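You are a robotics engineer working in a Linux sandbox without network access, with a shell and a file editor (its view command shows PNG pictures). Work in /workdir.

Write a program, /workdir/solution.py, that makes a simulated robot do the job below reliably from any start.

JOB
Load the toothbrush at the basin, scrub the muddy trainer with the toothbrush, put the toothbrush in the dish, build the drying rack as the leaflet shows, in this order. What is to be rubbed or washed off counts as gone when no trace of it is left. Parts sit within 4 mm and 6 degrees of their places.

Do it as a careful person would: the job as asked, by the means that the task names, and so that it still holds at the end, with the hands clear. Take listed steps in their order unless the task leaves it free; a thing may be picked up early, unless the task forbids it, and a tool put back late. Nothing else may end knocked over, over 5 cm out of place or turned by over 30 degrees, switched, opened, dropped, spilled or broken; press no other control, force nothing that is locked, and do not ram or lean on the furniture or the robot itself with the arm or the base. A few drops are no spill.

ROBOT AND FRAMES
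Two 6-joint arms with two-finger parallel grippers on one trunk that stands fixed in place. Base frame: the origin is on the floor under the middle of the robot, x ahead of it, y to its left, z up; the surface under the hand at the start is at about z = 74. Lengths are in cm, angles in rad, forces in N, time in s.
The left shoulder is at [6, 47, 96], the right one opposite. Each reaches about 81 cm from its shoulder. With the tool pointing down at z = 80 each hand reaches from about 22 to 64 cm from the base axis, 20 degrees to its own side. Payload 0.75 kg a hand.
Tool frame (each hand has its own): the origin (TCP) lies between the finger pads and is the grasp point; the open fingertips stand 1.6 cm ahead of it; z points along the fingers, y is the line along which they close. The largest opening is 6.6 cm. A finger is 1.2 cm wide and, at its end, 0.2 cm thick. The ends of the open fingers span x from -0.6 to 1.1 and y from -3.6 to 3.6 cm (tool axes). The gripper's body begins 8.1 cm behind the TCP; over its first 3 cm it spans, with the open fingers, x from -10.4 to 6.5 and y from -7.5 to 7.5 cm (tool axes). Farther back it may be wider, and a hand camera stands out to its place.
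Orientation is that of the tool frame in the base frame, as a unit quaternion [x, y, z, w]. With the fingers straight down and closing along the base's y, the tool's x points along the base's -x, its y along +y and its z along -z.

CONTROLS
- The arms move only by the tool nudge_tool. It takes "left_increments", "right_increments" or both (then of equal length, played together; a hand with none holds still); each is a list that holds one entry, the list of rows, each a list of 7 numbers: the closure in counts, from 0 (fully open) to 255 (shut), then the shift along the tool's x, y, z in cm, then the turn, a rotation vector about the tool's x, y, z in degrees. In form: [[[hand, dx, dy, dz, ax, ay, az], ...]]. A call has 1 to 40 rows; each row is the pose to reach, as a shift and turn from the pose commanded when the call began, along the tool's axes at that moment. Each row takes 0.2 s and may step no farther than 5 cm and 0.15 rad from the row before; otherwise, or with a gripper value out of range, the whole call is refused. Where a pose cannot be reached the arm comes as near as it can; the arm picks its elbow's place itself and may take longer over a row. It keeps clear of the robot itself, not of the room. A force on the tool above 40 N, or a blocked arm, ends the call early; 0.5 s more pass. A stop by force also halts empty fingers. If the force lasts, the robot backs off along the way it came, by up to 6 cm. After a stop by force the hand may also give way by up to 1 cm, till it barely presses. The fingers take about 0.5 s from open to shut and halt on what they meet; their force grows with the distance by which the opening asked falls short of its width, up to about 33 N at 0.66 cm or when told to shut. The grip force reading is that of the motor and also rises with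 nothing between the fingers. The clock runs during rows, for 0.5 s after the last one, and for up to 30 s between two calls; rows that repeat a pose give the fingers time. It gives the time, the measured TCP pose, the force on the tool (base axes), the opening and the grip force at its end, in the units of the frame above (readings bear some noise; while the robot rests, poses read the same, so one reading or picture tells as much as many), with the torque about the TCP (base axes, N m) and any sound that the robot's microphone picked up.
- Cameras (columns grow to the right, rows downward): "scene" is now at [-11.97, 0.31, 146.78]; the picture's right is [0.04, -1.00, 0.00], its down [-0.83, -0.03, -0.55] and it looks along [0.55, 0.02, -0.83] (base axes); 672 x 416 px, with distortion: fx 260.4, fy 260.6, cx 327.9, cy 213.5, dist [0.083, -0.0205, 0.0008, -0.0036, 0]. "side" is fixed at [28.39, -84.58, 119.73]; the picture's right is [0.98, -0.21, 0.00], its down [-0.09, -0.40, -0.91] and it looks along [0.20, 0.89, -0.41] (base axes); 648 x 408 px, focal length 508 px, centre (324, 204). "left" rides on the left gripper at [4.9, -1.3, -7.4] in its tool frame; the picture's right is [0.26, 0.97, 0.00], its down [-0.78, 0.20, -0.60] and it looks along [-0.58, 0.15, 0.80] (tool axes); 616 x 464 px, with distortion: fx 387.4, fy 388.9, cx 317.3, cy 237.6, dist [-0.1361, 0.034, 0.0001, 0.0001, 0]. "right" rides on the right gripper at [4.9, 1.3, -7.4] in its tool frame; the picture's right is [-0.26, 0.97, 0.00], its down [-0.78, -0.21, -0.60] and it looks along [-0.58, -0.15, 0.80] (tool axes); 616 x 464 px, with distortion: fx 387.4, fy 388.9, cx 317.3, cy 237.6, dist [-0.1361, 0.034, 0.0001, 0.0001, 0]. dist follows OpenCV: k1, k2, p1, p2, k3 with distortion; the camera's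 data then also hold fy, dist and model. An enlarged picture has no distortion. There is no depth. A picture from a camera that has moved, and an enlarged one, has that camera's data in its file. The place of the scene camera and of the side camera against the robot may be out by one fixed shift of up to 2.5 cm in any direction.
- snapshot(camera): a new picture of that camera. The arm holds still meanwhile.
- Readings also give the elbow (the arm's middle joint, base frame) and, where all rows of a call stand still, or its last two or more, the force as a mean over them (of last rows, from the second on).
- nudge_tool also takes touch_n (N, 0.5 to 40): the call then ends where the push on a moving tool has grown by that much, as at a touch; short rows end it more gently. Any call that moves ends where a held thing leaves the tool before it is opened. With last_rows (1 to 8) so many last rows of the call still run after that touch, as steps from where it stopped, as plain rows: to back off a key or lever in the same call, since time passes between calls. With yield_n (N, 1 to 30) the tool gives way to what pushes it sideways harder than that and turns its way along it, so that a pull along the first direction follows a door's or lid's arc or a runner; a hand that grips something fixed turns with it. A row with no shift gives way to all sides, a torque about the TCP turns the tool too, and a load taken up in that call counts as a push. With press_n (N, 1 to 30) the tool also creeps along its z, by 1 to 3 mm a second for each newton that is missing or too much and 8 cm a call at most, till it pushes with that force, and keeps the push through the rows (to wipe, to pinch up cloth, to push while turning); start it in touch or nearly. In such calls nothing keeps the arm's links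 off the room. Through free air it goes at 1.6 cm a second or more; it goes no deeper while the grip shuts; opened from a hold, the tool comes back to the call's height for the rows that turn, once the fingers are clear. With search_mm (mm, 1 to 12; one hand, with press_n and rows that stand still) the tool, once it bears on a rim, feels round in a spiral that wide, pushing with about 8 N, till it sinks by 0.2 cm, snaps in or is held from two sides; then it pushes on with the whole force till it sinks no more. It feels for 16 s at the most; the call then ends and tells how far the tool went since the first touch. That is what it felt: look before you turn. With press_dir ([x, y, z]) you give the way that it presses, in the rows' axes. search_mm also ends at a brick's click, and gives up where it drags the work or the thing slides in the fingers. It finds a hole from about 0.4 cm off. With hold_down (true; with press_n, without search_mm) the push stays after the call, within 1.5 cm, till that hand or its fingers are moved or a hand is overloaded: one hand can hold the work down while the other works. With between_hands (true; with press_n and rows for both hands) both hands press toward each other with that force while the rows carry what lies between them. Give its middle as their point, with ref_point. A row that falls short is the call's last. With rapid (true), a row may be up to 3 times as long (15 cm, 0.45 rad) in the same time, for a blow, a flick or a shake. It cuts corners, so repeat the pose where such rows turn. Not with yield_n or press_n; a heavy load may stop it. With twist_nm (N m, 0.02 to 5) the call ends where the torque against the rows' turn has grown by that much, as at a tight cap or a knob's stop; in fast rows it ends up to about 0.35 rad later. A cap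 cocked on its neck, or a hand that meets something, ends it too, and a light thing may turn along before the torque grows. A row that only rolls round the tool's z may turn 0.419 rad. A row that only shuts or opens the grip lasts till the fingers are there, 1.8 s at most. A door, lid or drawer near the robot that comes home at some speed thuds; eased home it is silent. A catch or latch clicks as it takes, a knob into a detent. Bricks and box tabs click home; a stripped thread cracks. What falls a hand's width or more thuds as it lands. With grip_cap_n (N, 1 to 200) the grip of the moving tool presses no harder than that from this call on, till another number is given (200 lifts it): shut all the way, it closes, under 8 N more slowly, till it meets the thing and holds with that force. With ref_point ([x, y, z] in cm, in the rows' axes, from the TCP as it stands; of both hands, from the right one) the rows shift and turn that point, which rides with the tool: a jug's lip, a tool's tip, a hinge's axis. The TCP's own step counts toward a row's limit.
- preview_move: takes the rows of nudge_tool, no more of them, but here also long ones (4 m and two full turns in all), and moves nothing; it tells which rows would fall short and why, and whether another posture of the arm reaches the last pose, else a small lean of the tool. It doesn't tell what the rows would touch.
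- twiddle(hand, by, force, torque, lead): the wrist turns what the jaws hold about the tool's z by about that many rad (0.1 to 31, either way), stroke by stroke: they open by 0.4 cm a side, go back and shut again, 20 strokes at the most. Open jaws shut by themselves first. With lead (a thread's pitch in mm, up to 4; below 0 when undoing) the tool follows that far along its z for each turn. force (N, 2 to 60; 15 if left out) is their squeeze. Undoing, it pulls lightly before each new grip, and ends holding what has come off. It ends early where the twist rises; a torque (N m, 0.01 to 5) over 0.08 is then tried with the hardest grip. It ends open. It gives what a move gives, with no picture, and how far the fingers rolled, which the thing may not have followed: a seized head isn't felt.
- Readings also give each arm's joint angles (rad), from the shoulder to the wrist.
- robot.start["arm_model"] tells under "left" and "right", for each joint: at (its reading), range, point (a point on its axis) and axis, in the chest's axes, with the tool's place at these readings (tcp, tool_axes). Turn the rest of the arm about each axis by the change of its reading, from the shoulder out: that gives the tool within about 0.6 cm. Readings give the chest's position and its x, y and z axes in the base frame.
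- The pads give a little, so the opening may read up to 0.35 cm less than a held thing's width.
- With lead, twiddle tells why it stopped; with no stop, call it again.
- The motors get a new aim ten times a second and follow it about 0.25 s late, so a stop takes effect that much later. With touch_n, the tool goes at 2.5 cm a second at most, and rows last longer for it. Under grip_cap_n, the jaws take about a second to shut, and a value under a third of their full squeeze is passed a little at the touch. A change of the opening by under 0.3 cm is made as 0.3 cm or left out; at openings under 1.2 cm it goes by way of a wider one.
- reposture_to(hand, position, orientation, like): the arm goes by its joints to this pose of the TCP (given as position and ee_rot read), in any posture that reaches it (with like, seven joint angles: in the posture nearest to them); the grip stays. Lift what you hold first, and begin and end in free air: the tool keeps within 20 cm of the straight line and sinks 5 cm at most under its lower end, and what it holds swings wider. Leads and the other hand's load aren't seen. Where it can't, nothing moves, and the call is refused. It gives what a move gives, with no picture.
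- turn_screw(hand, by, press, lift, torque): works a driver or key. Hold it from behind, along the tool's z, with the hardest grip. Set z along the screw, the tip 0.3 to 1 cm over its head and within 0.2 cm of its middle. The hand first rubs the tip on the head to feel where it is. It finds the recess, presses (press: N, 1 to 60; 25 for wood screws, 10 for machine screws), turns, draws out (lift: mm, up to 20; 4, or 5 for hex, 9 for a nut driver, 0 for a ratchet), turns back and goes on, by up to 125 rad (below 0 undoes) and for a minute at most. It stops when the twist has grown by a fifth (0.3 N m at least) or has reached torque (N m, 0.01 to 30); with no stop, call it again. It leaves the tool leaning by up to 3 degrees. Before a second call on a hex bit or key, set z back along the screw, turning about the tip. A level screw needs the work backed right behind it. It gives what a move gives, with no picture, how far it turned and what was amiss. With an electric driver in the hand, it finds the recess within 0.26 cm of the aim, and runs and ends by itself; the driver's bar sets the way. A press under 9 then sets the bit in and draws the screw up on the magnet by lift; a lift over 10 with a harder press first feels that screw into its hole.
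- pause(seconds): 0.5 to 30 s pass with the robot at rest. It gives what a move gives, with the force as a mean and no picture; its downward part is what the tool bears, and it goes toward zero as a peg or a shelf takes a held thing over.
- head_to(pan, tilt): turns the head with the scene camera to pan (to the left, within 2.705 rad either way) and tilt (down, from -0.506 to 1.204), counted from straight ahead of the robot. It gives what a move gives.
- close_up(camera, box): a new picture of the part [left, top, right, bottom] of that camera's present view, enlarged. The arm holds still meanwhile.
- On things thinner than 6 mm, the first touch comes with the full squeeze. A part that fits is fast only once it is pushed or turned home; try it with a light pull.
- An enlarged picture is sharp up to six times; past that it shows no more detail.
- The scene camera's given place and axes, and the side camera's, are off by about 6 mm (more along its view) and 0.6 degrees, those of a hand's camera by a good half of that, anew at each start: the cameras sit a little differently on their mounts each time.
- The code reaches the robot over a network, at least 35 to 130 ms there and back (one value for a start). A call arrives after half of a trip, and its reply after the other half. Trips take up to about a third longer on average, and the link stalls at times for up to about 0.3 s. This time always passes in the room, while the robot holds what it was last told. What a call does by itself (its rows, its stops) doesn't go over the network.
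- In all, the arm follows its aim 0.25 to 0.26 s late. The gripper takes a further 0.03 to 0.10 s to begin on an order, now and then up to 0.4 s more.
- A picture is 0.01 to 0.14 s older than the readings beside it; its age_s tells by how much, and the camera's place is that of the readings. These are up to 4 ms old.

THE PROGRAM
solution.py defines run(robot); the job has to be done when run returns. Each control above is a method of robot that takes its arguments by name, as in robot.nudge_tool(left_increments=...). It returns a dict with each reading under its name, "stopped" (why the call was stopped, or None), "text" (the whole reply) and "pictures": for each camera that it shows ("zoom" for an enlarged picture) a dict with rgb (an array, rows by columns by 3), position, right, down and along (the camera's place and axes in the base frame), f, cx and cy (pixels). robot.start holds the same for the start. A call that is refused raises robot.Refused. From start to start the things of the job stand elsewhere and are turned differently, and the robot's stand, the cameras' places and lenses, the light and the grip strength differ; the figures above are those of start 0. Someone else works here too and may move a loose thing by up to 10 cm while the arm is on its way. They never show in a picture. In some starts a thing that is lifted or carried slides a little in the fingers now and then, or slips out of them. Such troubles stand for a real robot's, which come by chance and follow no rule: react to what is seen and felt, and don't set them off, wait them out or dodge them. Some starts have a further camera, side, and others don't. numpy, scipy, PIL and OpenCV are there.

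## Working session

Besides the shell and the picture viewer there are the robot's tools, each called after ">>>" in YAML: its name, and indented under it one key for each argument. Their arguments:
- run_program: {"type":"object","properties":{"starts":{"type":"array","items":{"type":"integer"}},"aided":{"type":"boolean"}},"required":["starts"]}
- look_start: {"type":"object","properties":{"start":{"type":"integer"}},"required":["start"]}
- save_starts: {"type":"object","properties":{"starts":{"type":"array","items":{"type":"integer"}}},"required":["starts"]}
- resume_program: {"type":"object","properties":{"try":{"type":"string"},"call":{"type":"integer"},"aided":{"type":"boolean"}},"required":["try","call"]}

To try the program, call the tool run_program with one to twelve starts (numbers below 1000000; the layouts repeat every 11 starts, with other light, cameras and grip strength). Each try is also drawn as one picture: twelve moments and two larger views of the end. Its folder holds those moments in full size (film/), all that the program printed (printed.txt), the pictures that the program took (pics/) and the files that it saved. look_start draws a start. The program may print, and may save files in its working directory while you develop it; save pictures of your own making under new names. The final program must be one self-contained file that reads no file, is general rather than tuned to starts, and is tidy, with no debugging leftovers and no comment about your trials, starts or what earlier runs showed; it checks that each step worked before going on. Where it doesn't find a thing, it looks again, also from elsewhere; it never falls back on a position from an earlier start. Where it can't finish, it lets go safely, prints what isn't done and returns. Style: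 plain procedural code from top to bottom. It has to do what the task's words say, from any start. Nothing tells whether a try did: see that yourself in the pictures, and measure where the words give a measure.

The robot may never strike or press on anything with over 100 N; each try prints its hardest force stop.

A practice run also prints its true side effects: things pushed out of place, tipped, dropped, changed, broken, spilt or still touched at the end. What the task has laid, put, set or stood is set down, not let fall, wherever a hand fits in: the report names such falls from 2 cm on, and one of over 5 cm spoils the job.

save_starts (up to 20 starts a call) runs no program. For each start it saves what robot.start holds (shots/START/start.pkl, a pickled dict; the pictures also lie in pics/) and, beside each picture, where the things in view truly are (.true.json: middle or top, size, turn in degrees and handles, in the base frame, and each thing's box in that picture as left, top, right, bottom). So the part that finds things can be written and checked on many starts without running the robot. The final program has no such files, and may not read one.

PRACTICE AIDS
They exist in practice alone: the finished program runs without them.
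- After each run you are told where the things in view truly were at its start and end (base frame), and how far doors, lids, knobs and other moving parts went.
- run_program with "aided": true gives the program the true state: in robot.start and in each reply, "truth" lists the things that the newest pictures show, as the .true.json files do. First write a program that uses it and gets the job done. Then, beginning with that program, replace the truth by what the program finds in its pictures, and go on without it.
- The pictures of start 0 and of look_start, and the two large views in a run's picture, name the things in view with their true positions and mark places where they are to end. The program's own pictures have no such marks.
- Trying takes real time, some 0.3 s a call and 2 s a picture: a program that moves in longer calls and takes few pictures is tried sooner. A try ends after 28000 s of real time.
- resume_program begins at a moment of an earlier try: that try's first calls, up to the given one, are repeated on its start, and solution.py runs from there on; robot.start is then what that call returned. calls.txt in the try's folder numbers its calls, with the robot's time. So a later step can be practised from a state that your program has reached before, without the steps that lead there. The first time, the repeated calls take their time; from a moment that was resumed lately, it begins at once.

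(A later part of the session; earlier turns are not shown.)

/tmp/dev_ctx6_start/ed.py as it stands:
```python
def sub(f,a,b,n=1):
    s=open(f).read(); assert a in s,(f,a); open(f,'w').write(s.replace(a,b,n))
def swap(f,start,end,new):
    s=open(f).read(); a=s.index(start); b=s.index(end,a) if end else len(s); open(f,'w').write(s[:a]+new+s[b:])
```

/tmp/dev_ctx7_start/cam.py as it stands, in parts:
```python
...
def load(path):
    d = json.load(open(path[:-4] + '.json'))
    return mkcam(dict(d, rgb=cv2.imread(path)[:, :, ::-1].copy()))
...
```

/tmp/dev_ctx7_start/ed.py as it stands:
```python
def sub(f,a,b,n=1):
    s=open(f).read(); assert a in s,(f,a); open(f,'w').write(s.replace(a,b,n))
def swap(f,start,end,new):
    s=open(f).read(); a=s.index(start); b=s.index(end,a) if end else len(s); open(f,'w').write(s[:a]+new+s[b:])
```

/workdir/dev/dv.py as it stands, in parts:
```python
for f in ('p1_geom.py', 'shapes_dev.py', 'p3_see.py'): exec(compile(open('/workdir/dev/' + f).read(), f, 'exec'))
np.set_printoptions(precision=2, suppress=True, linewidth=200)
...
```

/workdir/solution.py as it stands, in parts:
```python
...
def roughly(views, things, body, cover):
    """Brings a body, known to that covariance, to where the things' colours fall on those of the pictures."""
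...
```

View /workdir/runs/043_start78/film.png

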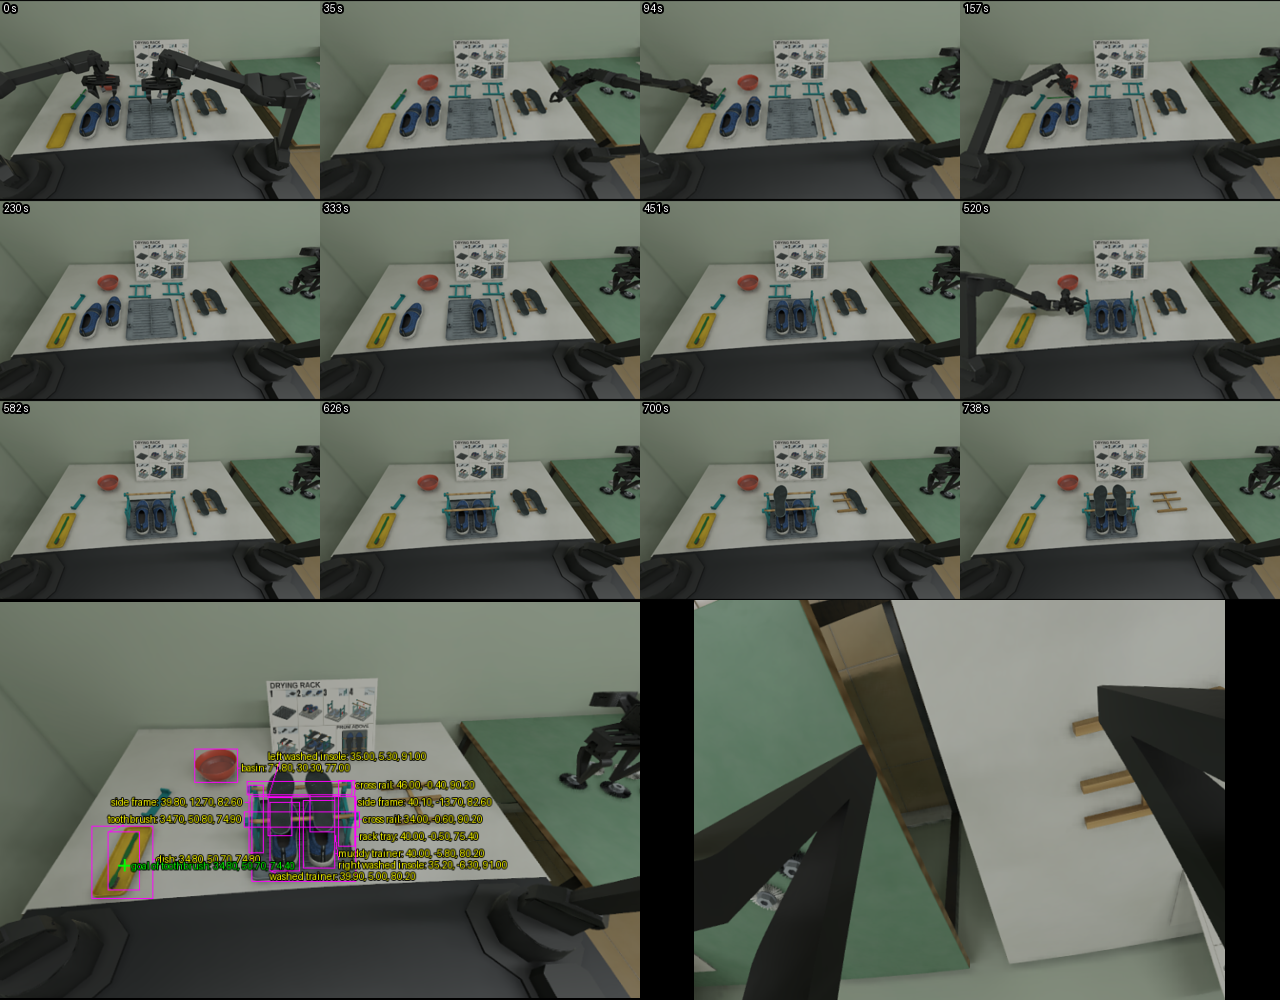

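```bash
cd /workdir/runs/043_start78; ls; ls film; ls pics | tail -8; cat /workdir/dev/score.py; python3 - <<'E'
import pickle
L=pickle.load(open('log.pkl','rb'))
print(type(L),len(L))
x=L[-1]
print(type(x))
try:
    for k in x: print(k if not isinstance(k,dict) else list(k.keys()))
except Exception as e: print(e)
E
```

```text
calls.txt
film
film.png
log.pkl
look_045.jpg
look_048.jpg
look_048.pkl
look_055.jpg
look_055.pkl
look_058.jpg
look_058.pkl
look_060.jpg
look_060.pkl
look_065.jpg
look_065.pkl
look_070.jpg
look_070.pkl
look_084.jpg
look_085.jpg
look_089.jpg
look_089.pkl
look_095.jpg
look_095.pkl
look_098.jpg
look_098.pkl
look_100.jpg
look_100.pkl
look_107.jpg
look_107.pkl
look_109.jpg
look_109.pkl
look_116.jpg
look_116.pkl
look_118.jpg
look_118.pkl
look_125.jpg
look_125.pkl
look_127.jpg
look_127.pkl
look_134.jpg
look_134.pkl
look_136.jpg
look_136.pkl
look_140.jpg
look_140.pkl
look_154.jpg
look_155.jpg
look_156.jpg
look_157.jpg
look_159.jpg
look_162.jpg
look_162.pkl
look_169.jpg
look_169.pkl
look_185.jpg
look_186.jpg
look_187.jpg
look_190.jpg
look_190.pkl
look_197.jpg
look_197.pkl
look_212.jpg
look_213.jpg
look_216.jpg
look_216.pkl
look_224.jpg
look_224.pkl
look_233.jpg
look_234.jpg
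look_236.jpg
look_239.jpg
look_239.pkl
look_246.jpg
look_246.pkl
look_256.jpg
look_257.jpg
look_258.jpg
look_259.jpg
look_262.jpg
look_262.pkl
look_272.jpg
look_272.pkl
look_281.jpg
look_282.jpg
look_284.jpg
look_287.jpg
look_287.pkl
look_294.jpg
look_294.pkl
look_298.jpg
look_298.pkl
look_303.jpg
look_303.pkl
look_314.jpg
look_314.pkl
look_321.jpg
look_322.jpg
look_323.jpg
look_324.jpg
look_326.jpg
look_329.jpg
look_329.pkl
look_336.jpg
look_336.pkl
look_339.jpg
look_339.pkl
look_350.jpg
look_351.jpg
look_354.jpg
look_354.pkl
look_360.jpg
look_360.pkl
look_363.jpg
look_363.pkl
look_366.jpg
look_366.pkl
look_377.jpg
look_377.pkl
look_384.jpg
look_385.jpg
look_387.jpg
look_390.jpg
look_390.pkl
look_396.jpg
look_396.pkl
look_399.jpg
look_399.pkl
look_402.jpg
look_402.pkl
look_413.jpg
look_413.pkl
look_420.jpg
look_421.jpg
look_422.jpg
look_423.jpg
look_424.jpg
look_425.jpg
look_427.jpg
look_430.jpg
look_430.pkl
look_437.jpg
look_437.pkl
look_440.jpg
look_440.pkl
look_443.jpg
look_443.pkl
look_454.jpg
look_454.pkl
look_461.jpg
look_462.jpg
look_463.jpg
look_464.jpg
look_465.jpg
look_466.jpg
look_468.jpg
look_471.jpg
look_471.pkl
look_477.jpg
look_477.pkl
look_480.jpg
look_480.pkl
look_492.jpg
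look_493.jpg
look_494.jpg
look_495.jpg
look_496.jpg
look_497.jpg
look_500.jpg
look_500.pkl
look_509.jpg
look_509.pkl
look_512.jpg
look_512.pkl
look_521.jpg
look_522.jpg
look_523.jpg
look_524.jpg
look_525.jpg
look_526.jpg
look_528.jpg
look_531.jpg
look_531.pkl
look_538.jpg
look_538.pkl
look_541.jpg
look_541.pkl
look_552.jpg
look_553.jpg
look_554.jpg
look_555.jpg
look_556.jpg
look_557.jpg
mud_086.png
mud_101.png
mud_110.png
mud_119.png
mud_128.png
mud_137.png
notes.txt
pics
printed.txt
solution.py
w0.pkl
w1.pkl
w10.pkl
w11.pkl
w2.pkl
w3.pkl
w4.pkl
w5.pkl
w6.pkl
w7.pkl
w8.pkl
w9.pkl
00_0s.png
01_35s.png
02_94s.png
03_157s.png
04_230s.png
05_333s.png
06_451s.png
07_520s.png
08_582s.png
09_626s.png
10_700s.png
11_738s.png
595_zoom.json
595_zoom.png
596_zoom.json
596_zoom.png
597_zoom.json
597_zoom.png
598_scene.json
598_scene.png
import pickle,sys,glob,numpy as np
np.set_printoptions(precision=2,suppress=True,linewidth=200)
def score(truth):
    T={}
    for t in truth:
        if 'centre' in t: T.setdefault(t['name'],[]).append(t)
    tr=T['rack tray'][0]; fr=sorted(T.get('side frame',[]),key=lambda t:t['centre'][1])
    a=np.radians(tr['yaw']+90)
    if len(fr)==2 and fr[0]['centre'][2]>82 and fr[1]['centre'][2]>82:
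        d=np.subtract(fr[1]['centre'],fr[0]['centre']); a=np.clip(np.arctan2(-d[0],d[1]),a-.009,a+.009)
    R=np.array([[np.cos(a),-np.sin(a),0],[np.sin(a),np.cos(a),0],[0,0,1]]); o=np.r_[tr['centre'][:2],74]
    goals={'muddy trainer':[(0,-5.6,6.17)],'washed trainer':[(0,5.6,6.17)],'side frame':[(0,13.2,8.62),(0,-13.2,8.62)],'cross rail':[(6,0,16.2),(-6,0,16.2)],'left washed insole':[(-4.8,5.82,17)],'right washed insole':[(-4.8,-5.82,17)]}
    out=[];worst=0
    for n,g in goals.items():
        for t in T.get(n,[]):
            e=min((R.T@(t['centre']-o)-x for x in g),key=np.linalg.norm); worst=max(worst,np.linalg.norm(e))
            out.append('%s(%+.1f %+.1f %+d)'%(n[0]+n.split()[-1][0],e[0],e[1],round((t['yaw']-np.degrees(a)+45)%90-45)))
    if 'toothbrush' in T and 'dish' in T:
        b=T['toothbrush'][0]; d=[x for x in T['dish']][0]; out.append('brush %.1f z%.1f'%(np.hypot(*np.subtract(b['centre'],d['centre'])[:2]),b['centre'][2]))
    return 'worst %.2f n=%d '%(worst,len(out))+' '.join(out)
if __name__=='__main__':
  for d in sorted(glob.glob('/workdir/runs/%s*'%sys.argv[1])):
    try: log=pickle.load(open(d+'/log.pkl','rb')); print(d[14:],score([r for n,k,r in log if n=='snapshot' and k['camera']=='scene'][-1]['truth']))
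    except Exception as e: print(d,repr(e))
<class 'list'> 559
<class 'tuple'>
snapshot
['camera']
['stopped', 'text', 'taken', 'truth', 'pictures']
```

```bash
cd /workdir/runs/043_start78; python3 - <<'E'
import pickle
L=pickle.load(open('log.pkl','rb'))
for t in L[-1][2]['truth']: print(t)
E
cat pics/598_scene.json | head -c 600; ls pics | tail -40 | tr '\n' ' '
```

```text
{'name': 'toothbrush', 'centre': [34.7, 50.8, 74.9], 'size': [18.3, 1.3, 1.5], 'yaw': -180.0, 'tilt': 177, 'foot_top_z': [73.7, 76.1]}
{'name': 'basin', 'centre': [71.8, 30.3, 77.0], 'size': [15.0, 15.0, 6.1], 'yaw': -158.0, 'tilt': 0, 'foot_top_z': [74.0, 80.1]}
{'name': 'muddy trainer', 'centre': [40.0, -5.8, 80.2], 'size': [25.8, 9.5, 10.6], 'yaw': 0.0, 'tilt': 0, 'foot_top_z': [74.9, 85.5]}
{'name': 'dish', 'top': [34.8, 50.7, 74.4], 'size': [7.4, 21.8], 'yaw': -90.0}
{'name': 'rack tray', 'centre': [40.0, -0.5, 75.4], 'size': [30.0, 30.0, 2.8], 'yaw': -90.0, 'tilt': 0, 'foot_top_z': [74.0, 76.8]}
{'name': 'side frame', 'centre': [39.8, 12.7, 82.6], 'size': [1.2, 14.6, 16.5], 'yaw': 90.0, 'tilt': 0, 'foot_top_z': [74.4, 90.9]}
{'name': 'cross rail', 'centre': [46.0, -0.4, 90.2], 'size': [30.4, 1.8, 1.8], 'yaw': 91.0, 'tilt': 9, 'foot_top_z': [89.2, 91.2]}
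{'name': 'side frame', 'centre': [40.1, -13.7, 82.6], 'size': [1.2, 14.6, 16.5], 'yaw': -89.0, 'tilt': 0, 'foot_top_z': [74.4, 90.9]}
{'name': 'cross rail', 'centre': [34.0, -0.6, 90.2], 'size': [30.4, 1.8, 1.8], 'yaw': 91.0, 'tilt': 0, 'foot_top_z': [89.3, 91.1]}
{'name': 'washed trainer', 'centre': [39.9, 5.0, 80.2], 'size': [25.8, 9.5, 10.6], 'yaw': 1.0, 'tilt': 0, 'foot_top_z': [74.9, 85.5]}
{'name': 'left washed insole', 'centre': [35.0, 5.3, 91.0], 'size': [12.5, 6.6, 0.4], 'yaw': 1.0, 'tilt': 0, 'foot_top_z': [90.8, 91.2]}
{'name': 'right washed insole', 'centre': [35.2, -6.3, 91.0], 'size': [12.5, 6.6, 0.4], 'yaw': 1.0, 'tilt': 0, 'foot_top_z': [90.8, 91.2]}
{'name': 'dish', 'centre': [34.8, 50.7, 74.8], 'size': [8.0, 22.5, 1.6], 'yaw': -90.0, 'tilt': 0, 'foot_top_z': [74.0, 75.6]}
{"position": [-10.8, -0.74, 148.17], "right": [-0.0744, -0.9972, 0.0], "down": [-0.7428, 0.0554, -0.6672], "along": [0.6654, -0.0496, -0.7449], "f": 288.5, "cx": 327.9, "cy": 213.5, "fy": 288.7, "dist": [0.083, -0.0205, 0.0008, -0.0036, 0], "model": "radial", "age_s": 0.014}563_zoom.json 563_zoom.png 564_zoom.json 564_zoom.png 565_zoom.json 565_zoom.png 566_zoom.json 566_zoom.png 567_scene.json 567_scene.png 568_zoom.json 568_zoom.png 570_right.json 570_right.png 571_zoom.json 571_zoom.png 577_right.json 577_right.png 578_zoom.json 578_zoom.png 580_right.json 580_right.png 581_zoom.json 581_zoom.png 591_scene.json 591_scene.png 592_zoom.json 592_zoom.png 593_zoom.json 593_zoom.png 594_zoom.json 594_zoom.png 595_zoom.json 595_zoom.png 596_zoom.json 596_zoom.png 597_zoom.json 597_zoom.png 598_scene.json 598_scene.png 
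```

```bash
cd /workdir/runs/043_start78; python3 - <<'E'
from PIL import Image
ims=[Image.open('pics/%s.png'%n).convert('RGB').resize((640,420)) for n in ('592_zoom','593_zoom','580_right','581_zoom')]
W=Image.new('RGB',(1280,840))
for i,im in enumerate(ims): W.paste(im,((i%2)*640,(i//2)*420))
W.save('/tmp/v.png')
E
ls /workdir/runs/043_start81/film /workdir/runs/043_start81/pics | grep -i side | head
```

```text
000_side.json
000_side.png
```

View /tmp/v.png

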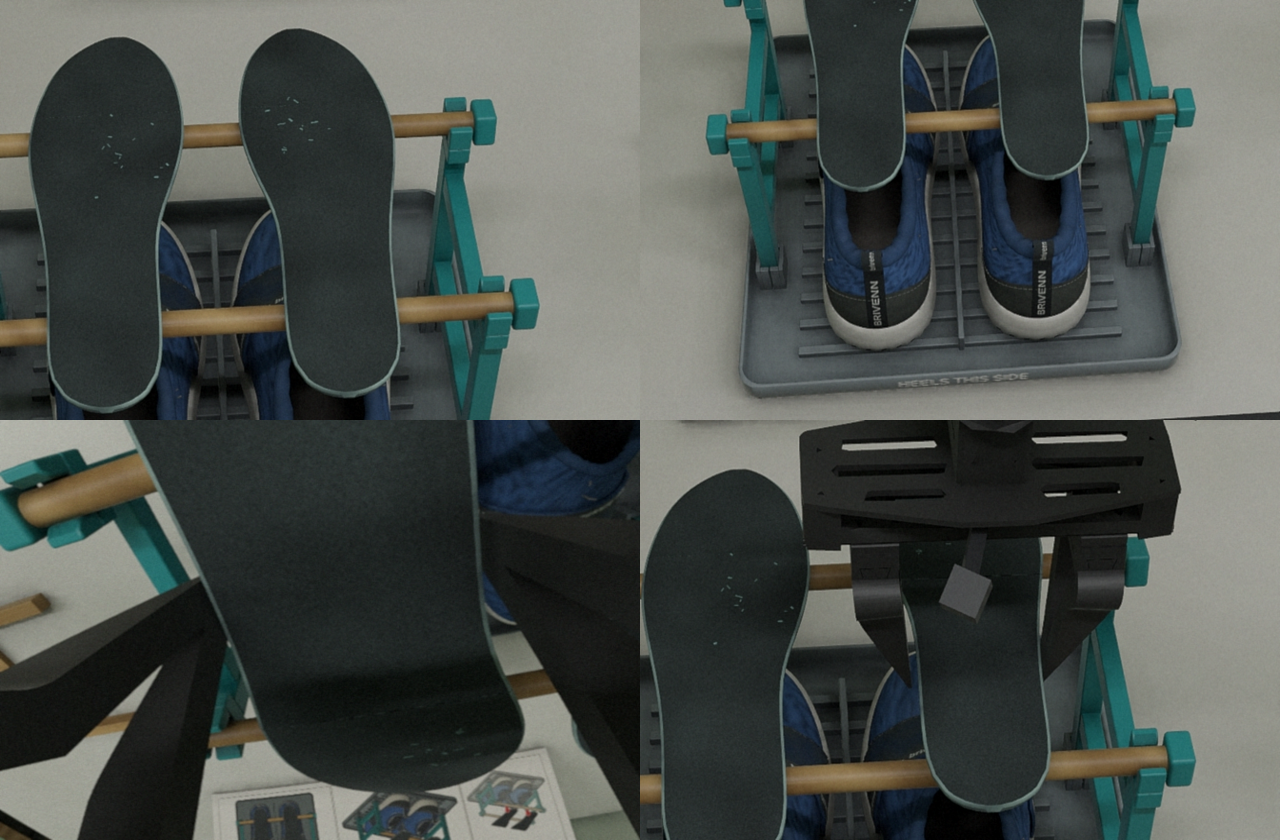

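```bash
cd /workdir/runs/043_start78; python3 - <<'E'
import pickle
L=pickle.load(open('log.pkl','rb'))
for i,(n,k,r) in enumerate(L):
    if i>460 and isinstance(r,dict) and 'truth' in r:
        s=[(t['name'][7:],t.get('centre'),{a:b for a,b in t.items() if a not in('name','centre','size','yaw','foot_top_z','range','axis','hinge')}) for t in r['truth'] if t['name'] in('insole ball',)]
        if s: print(i,n,s)
E
```

```text
461 close_up [('ball', [54.6, -46.9, 75.8], {'moves': 'turns', 'pivot': [51.7, -47.0, 75.8], 'now': -0.0, 'shut_open': [-50.0, 65.0]})]
462 close_up [('ball', [54.6, -46.9, 75.8], {'moves': 'turns', 'pivot': [51.7, -47.0, 75.8], 'now': -0.0, 'shut_open': [-50.0, 65.0]})]
463 close_up [('ball', [54.6, -46.9, 75.8], {'moves': 'turns', 'pivot': [51.7, -47.0, 75.8], 'now': -0.0, 'shut_open': [-50.0, 65.0]})]
464 close_up [('ball', [54.6, -46.9, 75.8], {'moves': 'turns', 'pivot': [51.7, -47.0, 75.8], 'now': -0.0, 'shut_open': [-50.0, 65.0]})]
465 close_up [('ball', [54.6, -46.9, 75.8], {'moves': 'turns', 'pivot': [51.7, -47.0, 75.8], 'now': -0.0, 'shut_open': [-50.0, 65.0]})]
466 close_up [('ball', [54.6, -46.9, 75.8], {'moves': 'turns', 'pivot': [51.7, -47.0, 75.8], 'now': -0.0, 'shut_open': [-50.0, 65.0]})]
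467 snapshot [('ball', [54.6, -46.9, 75.8], {'moves': 'turns', 'pivot': [51.7, -47.0, 75.8], 'now': -0.0, 'shut_open': [-50.0, 65.0]})]
468 close_up [('ball', [54.6, -46.9, 75.8], {'moves': 'turns', 'pivot': [51.7, -47.0, 75.8], 'now': -0.0, 'shut_open': [-50.0, 65.0]})]
469 nudge_tool [('ball', [53.9, -35.5, 75.8], {'moves': 'turns', 'pivot': [51.1, -35.7, 75.8], 'now': -0.0, 'shut_open': [-50.0, 65.0]}), ('ball', [54.6, -46.9, 75.8], {'moves': 'turns', 'pivot': [51.7, -47.0, 75.8], 'now': -0.0, 'shut_open': [-50.0, 65.0]})]
470 snapshot [('ball', [53.9, -35.5, 75.8], {'moves': 'turns', 'pivot': [51.1, -35.7, 75.8], 'now': -0.0, 'shut_open': [-50.0, 65.0]}), ('ball', [54.6, -46.9, 75.8], {'moves': 'turns', 'pivot': [51.7, -47.0, 75.8], 'now': -0.0, 'shut_open': [-50.0, 65.0]})]
471 close_up [('ball', [53.9, -35.5, 75.8], {'moves': 'turns', 'pivot': [51.1, -35.7, 75.8], 'now': -0.0, 'shut_open': [-50.0, 65.0]}), ('ball', [54.6, -46.9, 75.8], {'moves': 'turns', 'pivot': [51.7, -47.0, 75.8], 'now': -0.0, 'shut_open': [-50.0, 65.0]})]
472 nudge_tool [('ball', [53.9, -35.5, 75.8], {'moves': 'turns', 'pivot': [51.1, -35.7, 75.8], 'now': -0.0, 'shut_open': [-50.0, 65.0]}), ('ball', [54.6, -46.9, 75.8], {'moves': 'turns', 'pivot': [51.7, -47.0, 75.8], 'now': -0.0, 'shut_open': [-50.0, 65.0]})]
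473 nudge_tool [('ball', [53.9, -35.5, 75.8], {'moves': 'turns', 'pivot': [51.1, -35.7, 75.8], 'now': -0.0, 'shut_open': [-50.0, 65.0]}), ('ball', [54.6, -46.9, 75.8], {'moves': 'turns', 'pivot': [51.7, -47.0, 75.8], 'now': -0.0, 'shut_open': [-50.0, 65.0]})]
474 nudge_tool [('ball', [53.9, -35.5, 75.9], {'moves': 'turns', 'pivot': [51.1, -35.7, 75.8], 'now': 1.5, 'shut_open': [-50.0, 65.0]}), ('ball', [54.6, -46.9, 75.8], {'moves': 'turns', 'pivot': [51.7, -47.0, 75.8], 'now': -0.0, 'shut_open': [-50.0, 65.0]})]
475 nudge_tool [('ball', [53.7, -35.5, 77.9], {'moves': 'turns', 'pivot': [51.0, -35.7, 78.7], 'now': -14.6, 'shut_open': [-50.0, 65.0]}), ('ball', [54.5, -46.9, 75.8], {'moves': 'turns', 'pivot': [51.7, -47.1, 75.8], 'now': -0.0, 'shut_open': [-50.0, 65.0]})]
476 snapshot [('ball', [53.7, -35.5, 78.0], {'moves': 'turns', 'pivot': [51.0, -35.7, 78.7], 'now': -14.6, 'shut_open': [-50.0, 65.0]}), ('ball', [54.5, -46.9, 75.8], {'moves': 'turns', 'pivot': [51.7, -47.1, 75.8], 'now': -0.0, 'shut_open': [-50.0, 65.0]})]
477 close_up [('ball', [53.7, -35.5, 78.0], {'moves': 'turns', 'pivot': [51.0, -35.7, 78.7], 'now': -14.6, 'shut_open': [-50.0, 65.0]}), ('ball', [54.5, -46.9, 75.8], {'moves': 'turns', 'pivot': [51.7, -47.1, 75.8], 'now': -0.0, 'shut_open': [-50.0, 65.0]})]
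478 nudge_tool [('ball', [42.7, -0.5, 93.9], {'moves': 'turns', 'pivot': [40.0, -0.6, 94.6], 'now': -14.7, 'shut_open': [-50.0, 65.0]})]
479 snapshot [('ball', [42.7, -0.5, 93.9], {'moves': 'turns', 'pivot': [40.0, -0.6, 94.6], 'now': -14.7, 'shut_open': [-50.0, 65.0]})]
480 close_up [('ball', [42.7, -0.5, 93.9], {'moves': 'turns', 'pivot': [40.0, -0.6, 94.6], 'now': -14.7, 'shut_open': [-50.0, 65.0]})]
481 nudge_tool [('ball', [42.8, -0.3, 91.5], {'moves': 'turns', 'pivot': [40.0, -0.4, 91.8], 'now': -6.6, 'shut_open': [-50.0, 65.0]})]
482 nudge_tool [('ball', [42.8, -0.4, 91.2], {'moves': 'turns', 'pivot': [39.9, -0.4, 91.2], 'now': -1.2, 'shut_open': [-50.0, 65.0]})]
483 nudge_tool [('ball', [42.7, -0.4, 91.1], {'moves': 'turns', 'pivot': [39.8, -0.4, 91.1], 'now': 0.2, 'shut_open': [-50.0, 65.0]})]
484 nudge_tool [('ball', [42.8, -0.5, 91.2], {'moves': 'turns', 'pivot': [40.0, -0.6, 91.3], 'now': -1.9, 'shut_open': [-50.0, 65.0]})]
485 nudge_tool [('ball', [42.8, -0.4, 91.2], {'moves': 'turns', 'pivot': [40.0, -0.5, 91.3], 'now': -2.5, 'shut_open': [-50.0, 65.0]})]
486 nudge_tool [('ball', [42.7, -0.2, 90.8], {'moves': 'turns', 'pivot': [39.9, -0.3, 90.6], 'now': 8.7, 'shut_open': [-50.0, 65.0]})]
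487 nudge_tool [('ball', [42.7, -0.2, 91.0], {'moves': 'turns', 'pivot': [39.9, -0.3, 90.9], 'now': 1.7, 'shut_open': [-50.0, 65.0]})]
488 nudge_tool [('ball', [42.7, -0.2, 91.0], {'moves': 'turns', 'pivot': [39.9, -0.3, 90.9], 'now': 1.7, 'shut_open': [-50.0, 65.0]})]
489 nudge_tool [('ball', [54.5, -46.9, 75.8], {'moves': 'turns', 'pivot': [51.7, -47.1, 75.8], 'now': -0.0, 'shut_open': [-50.0, 65.0]})]
490 reposture_to [('ball', [54.5, -46.9, 75.8], {'moves': 'turns', 'pivot': [51.7, -47.1, 75.8], 'now': -0.0, 'shut_open': [-50.0, 65.0]})]
491 snapshot [('ball', [54.5, -46.9, 75.8], {'moves': 'turns', 'pivot': [51.7, -47.1, 75.8], 'now': -0.0, 'shut_open': [-50.0, 65.0]})]
492 close_up [('ball', [54.5, -46.9, 75.8], {'moves': 'turns', 'pivot': [51.7, -47.1, 75.8], 'now': -0.0, 'shut_open': [-50.0, 65.0]})]
493 close_up [('ball', [54.5, -46.9, 75.8], {'moves': 'turns', 'pivot': [51.7, -47.1, 75.8], 'now': -0.0, 'shut_open': [-50.0, 65.0]})]
494 close_up [('ball', [54.5, -46.9, 75.8], {'moves': 'turns', 'pivot': [51.7, -47.1, 75.8], 'now': -0.0, 'shut_open': [-50.0, 65.0]})]
495 close_up [('ball', [54.5, -46.9, 75.8], {'moves': 'turns', 'pivot': [51.7, -47.1, 75.8], 'now': -0.0, 'shut_open': [-50.0, 65.0]})]
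496 close_up [('ball', [54.5, -46.9, 75.8], {'moves': 'turns', 'pivot': [51.7, -47.1, 75.8], 'now': -0.0, 'shut_open': [-50.0, 65.0]})]
497 close_up [('ball', [54.5, -46.9, 75.8], {'moves': 'turns', 'pivot': [51.7, -47.1, 75.8], 'now': -0.0, 'shut_open': [-50.0, 65.0]})]
498 nudge_tool [('ball', [42.7, -0.2, 91.0], {'moves': 'turns', 'pivot': [39.9, -0.3, 90.9], 'now': 1.7, 'shut_open': [-50.0, 65.0]}), ('ball', [54.5, -46.9, 75.8], {'moves': 'turns', 'pivot': [51.7, -47.1, 75.8], 'now': -0.0, 'shut_open': [-50.0, 65.0]})]
499 snapshot [('ball', [42.7, -0.2, 91.0], {'moves': 'turns', 'pivot': [39.9, -0.3, 90.9], 'now': 1.7, 'shut_open': [-50.0, 65.0]}), ('ball', [54.5, -46.9, 75.8], {'moves': 'turns', 'pivot': [51.7, -47.1, 75.8], 'now': -0.0, 'shut_open': [-50.0, 65.0]})]
500 close_up [('ball', [42.7, -0.2, 91.0], {'moves': 'turns', 'pivot': [39.9, -0.3, 90.9], 'now': 1.7, 'shut_open': [-50.0, 65.0]}), ('ball', [54.5, -46.9, 75.8], {'moves': 'turns', 'pivot': [51.7, -47.1, 75.8], 'now': -0.0, 'shut_open': [-50.0, 65.0]})]
501 nudge_tool [('ball', [42.7, -0.2, 91.0], {'moves': 'turns', 'pivot': [39.9, -0.3, 90.9], 'now': 1.7, 'shut_open': [-50.0, 65.0]}), ('ball', [54.5, -46.9, 75.8], {'moves': 'turns', 'pivot': [51.7, -47.1, 75.8], 'now': -0.0, 'shut_open': [-50.0, 65.0]})]
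502 nudge_tool [('ball', [42.7, -0.2, 91.0], {'moves': 'turns', 'pivot': [39.9, -0.3, 90.9], 'now': 1.7, 'shut_open': [-50.0, 65.0]}), ('ball', [54.5, -46.9, 75.8], {'moves': 'turns', 'pivot': [51.7, -47.1, 75.8], 'now': -0.0, 'shut_open': [-50.0, 65.0]})]
503 nudge_tool [('ball', [42.7, -0.2, 91.0], {'moves': 'turns', 'pivot': [39.9, -0.3, 90.9], 'now': 1.7, 'shut_open': [-50.0, 65.0]}), ('ball', [54.5, -46.9, 75.8], {'moves': 'turns', 'pivot': [51.7, -47.1, 75.8], 'now': -0.0, 'shut_open': [-50.0, 65.0]})]
504 nudge_tool [('ball', [42.7, -0.2, 91.0], {'moves': 'turns', 'pivot': [39.9, -0.3, 90.9], 'now': 1.7, 'shut_open': [-50.0, 65.0]}), ('ball', [54.5, -46.9, 75.8], {'moves': 'turns', 'pivot': [51.7, -47.1, 75.8], 'now': -0.0, 'shut_open': [-50.0, 65.0]})]
505 nudge_tool [('ball', [42.7, -0.2, 91.0], {'moves': 'turns', 'pivot': [39.9, -0.3, 90.9], 'now': 1.7, 'shut_open': [-50.0, 65.0]}), ('ball', [54.5, -46.9, 75.8], {'moves': 'turns', 'pivot': [51.7, -47.1, 75.8], 'now': -0.0, 'shut_open': [-50.0, 65.0]})]
506 nudge_tool [('ball', [42.7, -0.3, 91.0], {'moves': 'turns', 'pivot': [39.9, -0.4, 90.9], 'now': 1.7, 'shut_open': [-50.0, 65.0]}), ('ball', [54.5, -46.9, 75.8], {'moves': 'turns', 'pivot': [51.7, -47.1, 75.8], 'now': -0.0, 'shut_open': [-50.0, 65.0]})]
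507 nudge_tool [('ball', [42.5, -0.3, 93.0], {'moves': 'turns', 'pivot': [39.8, -0.4, 93.8], 'now': -14.8, 'shut_open': [-50.0, 65.0]}), ('ball', [54.5, -46.9, 75.8], {'moves': 'turns', 'pivot': [51.7, -47.1, 75.8], 'now': -0.0, 'shut_open': [-50.0, 65.0]})]
508 snapshot [('ball', [42.5, -0.3, 93.0], {'moves': 'turns', 'pivot': [39.8, -0.4, 93.8], 'now': -14.8, 'shut_open': [-50.0, 65.0]}), ('ball', [54.5, -46.9, 75.8], {'moves': 'turns', 'pivot': [51.7, -47.1, 75.8], 'now': -0.0, 'shut_open': [-50.0, 65.0]})]
509 close_up [('ball', [42.5, -0.4, 93.1], {'moves': 'turns', 'pivot': [39.8, -0.4, 93.8], 'now': -14.8, 'shut_open': [-50.0, 65.0]}), ('ball', [54.5, -46.9, 75.8], {'moves': 'turns', 'pivot': [51.7, -47.1, 75.8], 'now': -0.0, 'shut_open': [-50.0, 65.0]})]
510 nudge_tool [('ball', [43.8, 5.3, 92.5], {'moves': 'turns', 'pivot': [41.1, 5.2, 93.3], 'now': -14.9, 'shut_open': [-50.0, 65.0]}), ('ball', [54.5, -46.9, 75.8], {'moves': 'turns', 'pivot': [51.7, -47.1, 75.8], 'now': -0.0, 'shut_open': [-50.0, 65.0]})]
511 snapshot [('ball', [43.8, 5.3, 92.5], {'moves': 'turns', 'pivot': [41.1, 5.2, 93.3], 'now': -14.9, 'shut_open': [-50.0, 65.0]}), ('ball', [54.5, -46.9, 75.8], {'moves': 'turns', 'pivot': [51.7, -47.1, 75.8], 'now': -0.0, 'shut_open': [-50.0, 65.0]})]
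512 close_up [('ball', [43.8, 5.3, 92.5], {'moves': 'turns', 'pivot': [41.1, 5.2, 93.3], 'now': -14.9, 'shut_open': [-50.0, 65.0]}), ('ball', [54.5, -46.9, 75.8], {'moves': 'turns', 'pivot': [51.7, -47.1, 75.8], 'now': -0.0, 'shut_open': [-50.0, 65.0]})]
513 nudge_tool [('ball', [44.1, 5.2, 91.4], {'moves': 'turns', 'pivot': [41.3, 5.1, 92.0], 'now': -10.4, 'shut_open': [-50.0, 65.0]}), ('ball', [54.5, -46.9, 75.8], {'moves': 'turns', 'pivot': [51.7, -47.1, 75.8], 'now': -0.0, 'shut_open': [-50.0, 65.0]})]
514 nudge_tool [('ball', [44.1, 5.2, 91.1], {'moves': 'turns', 'pivot': [41.3, 5.2, 91.3], 'now': -2.7, 'shut_open': [-50.0, 65.0]}), ('ball', [54.5, -46.9, 75.8], {'moves': 'turns', 'pivot': [51.7, -47.1, 75.8], 'now': -0.0, 'shut_open': [-50.0, 65.0]})]
515 nudge_tool [('ball', [44.0, 5.2, 90.9], {'moves': 'turns', 'pivot': [41.2, 5.1, 90.7], 'now': 6.3, 'shut_open': [-50.0, 65.0]}), ('ball', [54.5, -46.9, 75.8], {'moves': 'turns', 'pivot': [51.7, -47.1, 75.8], 'now': -0.0, 'shut_open': [-50.0, 65.0]})]
516 nudge_tool [('ball', [44.1, 5.2, 91.0], {'moves': 'turns', 'pivot': [41.3, 5.1, 91.0], 'now': 0.6, 'shut_open': [-50.0, 65.0]}), ('ball', [54.5, -46.9, 75.8], {'moves': 'turns', 'pivot': [51.7, -47.1, 75.8], 'now': -0.0, 'shut_open': [-50.0, 65.0]})]
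517 nudge_tool [('ball', [44.1, 5.2, 91.0], {'moves': 'turns', 'pivot': [41.3, 5.1, 91.0], 'now': 0.6, 'shut_open': [-50.0, 65.0]}), ('ball', [54.5, -46.9, 75.8], {'moves': 'turns', 'pivot': [51.7, -47.1, 75.8], 'now': -0.0, 'shut_open': [-50.0, 65.0]})]
518 nudge_tool [('ball', [54.5, -46.9, 75.8], {'moves': 'turns', 'pivot': [51.7, -47.1, 75.8], 'now': -0.0, 'shut_open': [-50.0, 65.0]})]
519 reposture_to [('ball', [54.5, -46.9, 75.8], {'moves': 'turns', 'pivot': [51.7, -47.1, 75.8], 'now': -0.0, 'shut_open': [-50.0, 65.0]})]
520 snapshot [('ball', [54.5, -46.9, 75.8], {'moves': 'turns', 'pivot': [51.7, -47.1, 75.8], 'now': -0.0, 'shut_open': [-50.0, 65.0]})]
521 close_up [('ball', [54.5, -46.9, 75.8], {'moves': 'turns', 'pivot': [51.7, -47.1, 75.8], 'now': -0.0, 'shut_open': [-50.0, 65.0]})]
522 close_up [('ball', [54.5, -46.9, 75.8], {'moves': 'turns', 'pivot': [51.7, -47.1, 75.8], 'now': -0.0, 'shut_open': [-50.0, 65.0]})]
523 close_up [('ball', [54.5, -46.9, 75.8], {'moves': 'turns', 'pivot': [51.7, -47.1, 75.8], 'now': -0.0, 'shut_open': [-50.0, 65.0]})]
524 close_up [('ball', [54.5, -46.9, 75.8], {'moves': 'turns', 'pivot': [51.7, -47.1, 75.8], 'now': -0.0, 'shut_open': [-50.0, 65.0]})]
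525 close_up [('ball', [54.5, -46.9, 75.8], {'moves': 'turns', 'pivot': [51.7, -47.1, 75.8], 'now': -0.0, 'shut_open': [-50.0, 65.0]})]
526 close_up [('ball', [54.5, -46.9, 75.8], {'moves': 'turns', 'pivot': [51.7, -47.1, 75.8], 'now': -0.0, 'shut_open': [-50.0, 65.0]})]
527 snapshot [('ball', [54.5, -46.9, 75.8], {'moves': 'turns', 'pivot': [51.7, -47.1, 75.8], 'now': -0.0, 'shut_open': [-50.0, 65.0]})]
528 close_up [('ball', [54.5, -46.9, 75.8], {'moves': 'turns', 'pivot': [51.7, -47.1, 75.8], 'now': -0.0, 'shut_open': [-50.0, 65.0]})]
529 nudge_tool [('ball', [54.5, -46.9, 75.8], {'moves': 'turns', 'pivot': [51.7, -47.1, 75.8], 'now': -0.0, 'shut_open': [-50.0, 65.0]})]
530 snapshot [('ball', [54.5, -46.9, 75.8], {'moves': 'turns', 'pivot': [51.7, -47.1, 75.8], 'now': -0.0, 'shut_open': [-50.0, 65.0]})]
531 close_up [('ball', [54.5, -46.9, 75.8], {'moves': 'turns', 'pivot': [51.7, -47.1, 75.8], 'now': -0.0, 'shut_open': [-50.0, 65.0]})]
532 nudge_tool [('ball', [54.5, -46.9, 75.8], {'moves': 'turns', 'pivot': [51.7, -47.1, 75.8], 'now': -0.0, 'shut_open': [-50.0, 65.0]})]
533 nudge_tool [('ball', [54.5, -46.9, 75.8], {'moves': 'turns', 'pivot': [51.7, -47.1, 75.8], 'now': -0.0, 'shut_open': [-50.0, 65.0]})]
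534 nudge_tool [('ball', [54.5, -46.9, 75.8], {'moves': 'turns', 'pivot': [51.7, -47.1, 75.8], 'now': -0.0, 'shut_open': [-50.0, 65.0]})]
535 nudge_tool [('ball', [54.4, -46.9, 75.8], {'moves': 'turns', 'pivot': [51.6, -47.1, 75.8], 'now': 1.2, 'shut_open': [-50.0, 65.0]})]
536 nudge_tool [('ball', [54.2, -47.1, 77.9], {'moves': 'turns', 'pivot': [51.5, -47.2, 78.6], 'now': -14.2, 'shut_open': [-50.0, 65.0]})]
537 snapshot [('ball', [54.2, -47.1, 77.9], {'moves': 'turns', 'pivot': [51.5, -47.2, 78.6], 'now': -14.2, 'shut_open': [-50.0, 65.0]})]
538 close_up [('ball', [54.2, -47.1, 77.9], {'moves': 'turns', 'pivot': [51.5, -47.2, 78.6], 'now': -14.3, 'shut_open': [-50.0, 65.0]})]
539 nudge_tool [('ball', [44.2, -6.0, 93.4], {'moves': 'turns', 'pivot': [41.5, -6.0, 94.1], 'now': -14.8, 'shut_open': [-50.0, 65.0]}), ('ball', [44.1, 5.2, 91.0], {'moves': 'turns', 'pivot': [41.3, 5.1, 91.0], 'now': 0.6, 'shut_open': [-50.0, 65.0]})]
540 snapshot [('ball', [44.2, -6.0, 93.4], {'moves': 'turns', 'pivot': [41.5, -6.0, 94.1], 'now': -14.8, 'shut_open': [-50.0, 65.0]}), ('ball', [44.1, 5.2, 91.0], {'moves': 'turns', 'pivot': [41.3, 5.1, 91.0], 'now': 0.6, 'shut_open': [-50.0, 65.0]})]
541 close_up [('ball', [44.2, -6.0, 93.4], {'moves': 'turns', 'pivot': [41.5, -6.0, 94.1], 'now': -14.8, 'shut_open': [-50.0, 65.0]}), ('ball', [44.1, 5.2, 91.0], {'moves': 'turns', 'pivot': [41.3, 5.1, 91.0], 'now': 0.6, 'shut_open': [-50.0, 65.0]})]
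542 nudge_tool [('ball', [44.2, -5.9, 91.6], {'moves': 'turns', 'pivot': [41.4, -5.9, 92.3], 'now': -14.8, 'shut_open': [-50.0, 65.0]}), ('ball', [44.1, 5.2, 91.0], {'moves': 'turns', 'pivot': [41.3, 5.1, 91.0], 'now': 0.6, 'shut_open': [-50.0, 65.0]})]
543 nudge_tool [('ball', [44.3, -6.1, 91.3], {'moves': 'turns', 'pivot': [41.5, -6.1, 91.5], 'now': -5.3, 'shut_open': [-50.0, 65.0]}), ('ball', [44.1, 5.2, 91.0], {'moves': 'turns', 'pivot': [41.3, 5.1, 91.0], 'now': 0.6, 'shut_open': [-50.0, 65.0]})]
544 nudge_tool [('ball', [44.2, -6.1, 91.2], {'moves': 'turns', 'pivot': [41.4, -6.1, 91.5], 'now': -4.9, 'shut_open': [-50.0, 65.0]}), ('ball', [44.0, 5.2, 91.0], {'moves': 'turns', 'pivot': [41.2, 5.1, 91.0], 'now': 0.6, 'shut_open': [-50.0, 65.0]})]
545 nudge_tool [('ball', [44.2, -6.0, 91.3], {'moves': 'turns', 'pivot': [41.4, -6.0, 91.6], 'now': -6.6, 'shut_open': [-50.0, 65.0]}), ('ball', [44.0, 5.2, 91.0], {'moves': 'turns', 'pivot': [41.2, 5.1, 91.0], 'now': 0.6, 'shut_open': [-50.0, 65.0]})]
546 nudge_tool [('ball', [44.2, -6.1, 90.8], {'moves': 'turns', 'pivot': [41.4, -6.1, 90.4], 'now': 13.2, 'shut_open': [-50.0, 65.0]}), ('ball', [44.1, 5.1, 91.0], {'moves': 'turns', 'pivot': [41.3, 5.0, 91.0], 'now': 0.4, 'shut_open': [-50.0, 65.0]})]
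547 nudge_tool [('ball', [44.2, -6.0, 91.0], {'moves': 'turns', 'pivot': [41.4, -6.0, 91.0], 'now': 0.6, 'shut_open': [-50.0, 65.0]}), ('ball', [44.1, 5.2, 91.0], {'moves': 'turns', 'pivot': [41.3, 5.1, 91.0], 'now': 0.5, 'shut_open': [-50.0, 65.0]})]
548 nudge_tool [('ball', [44.2, -6.0, 91.0], {'moves': 'turns', 'pivot': [41.4, -6.0, 91.0], 'now': 0.6, 'shut_open': [-50.0, 65.0]}), ('ball', [44.1, 5.2, 91.0], {'moves': 'turns', 'pivot': [41.3, 5.1, 91.0], 'now': 0.5, 'shut_open': [-50.0, 65.0]})]
```

```bash
cd /workdir/dev; python3 final.py; cd /workdir; python3 -m pyflakes solution.py 2>&1 | head; grep -n "note(\|truth\|Spy\|pickle\|open(\|save_world\|__import__" solution.py; head -20 solution.py; tail -30 solution.py; cp solution.py /tmp/solution_044.py; md5sum solution.py
```

```text
1958 lines
python3.13: No module named pyflakes
import contextlib
import itertools

import cv2
import numpy as np
from scipy import ndimage
from scipy.spatial import ConvexHull, cKDTree
from scipy.spatial.transform import Rotation

TABLE, WATER = 74.0, 3.0
DECK_X, DECK_Z = 17.7, 83.5
DEG = np.pi / 180
SIDE = {'left': -1.0, 'right': 1.0}


class Mishap(Exception):
    """One try at a step has failed."""


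# ---------------------------------------------------------------- geometry
            withdraw(world)
            return
        except world['troubles']:
            for arm in world['arms'].values():
                with contextlib.suppress(*world['troubles']):
                    set_down_here(world, arm)


def do_job(world, undone):
    """Does the steps in their order, and strikes each off the list of those undone."""
    get_ready(world)
    order = in_order(world)
    for step in (load_brush, scrub):
        if not persist(world, step):
            return
        del undone[0]
    build(world, order)
    undone[:] = ['placing the ' + thing['name'] for thing in order if not in_place(world, thing)]


def run(robot):
    world = new_world(robot)
    undone = ['loading the toothbrush', 'scrubbing the trainer', 'putting the toothbrush in the dish', 'building the rack']
    try:
        do_job(world, undone)
    except world['troubles'] as trouble:
        print('Giving up:', trouble)
    finally:
        clear_hands(world)
    print('Not done: ' + ', '.join(undone) if undone else 'All done.')
bbae38059c84c224fe630b0199aa5e8b  solution.py
```

```bash
cd /workdir/dev; python3 - <<'E'
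from ed import *
sub('p1_geom.py', "import contextlib\n", '''"""Wets the toothbrush, scrubs the muddy trainer, lays the brush in the dish and builds the drying rack.

The things are found by fitting their shapes to the pictures. The same fits tell each arm's true pose, which its
readings give only roughly. Every step is measured afterwards, and repeated if it hasn't worked.
"""
import contextlib
''')
E
python3 final.py; cd /workdir; python3 -c "import solution; print('ok')"; rm -rf __pycache__; cp solution.py /tmp/solution_044.py; md5sum solution.py
```

```text
1963 lines
ok
2e5a81302d55b9a88e530f5e77495fd2  solution.py
```

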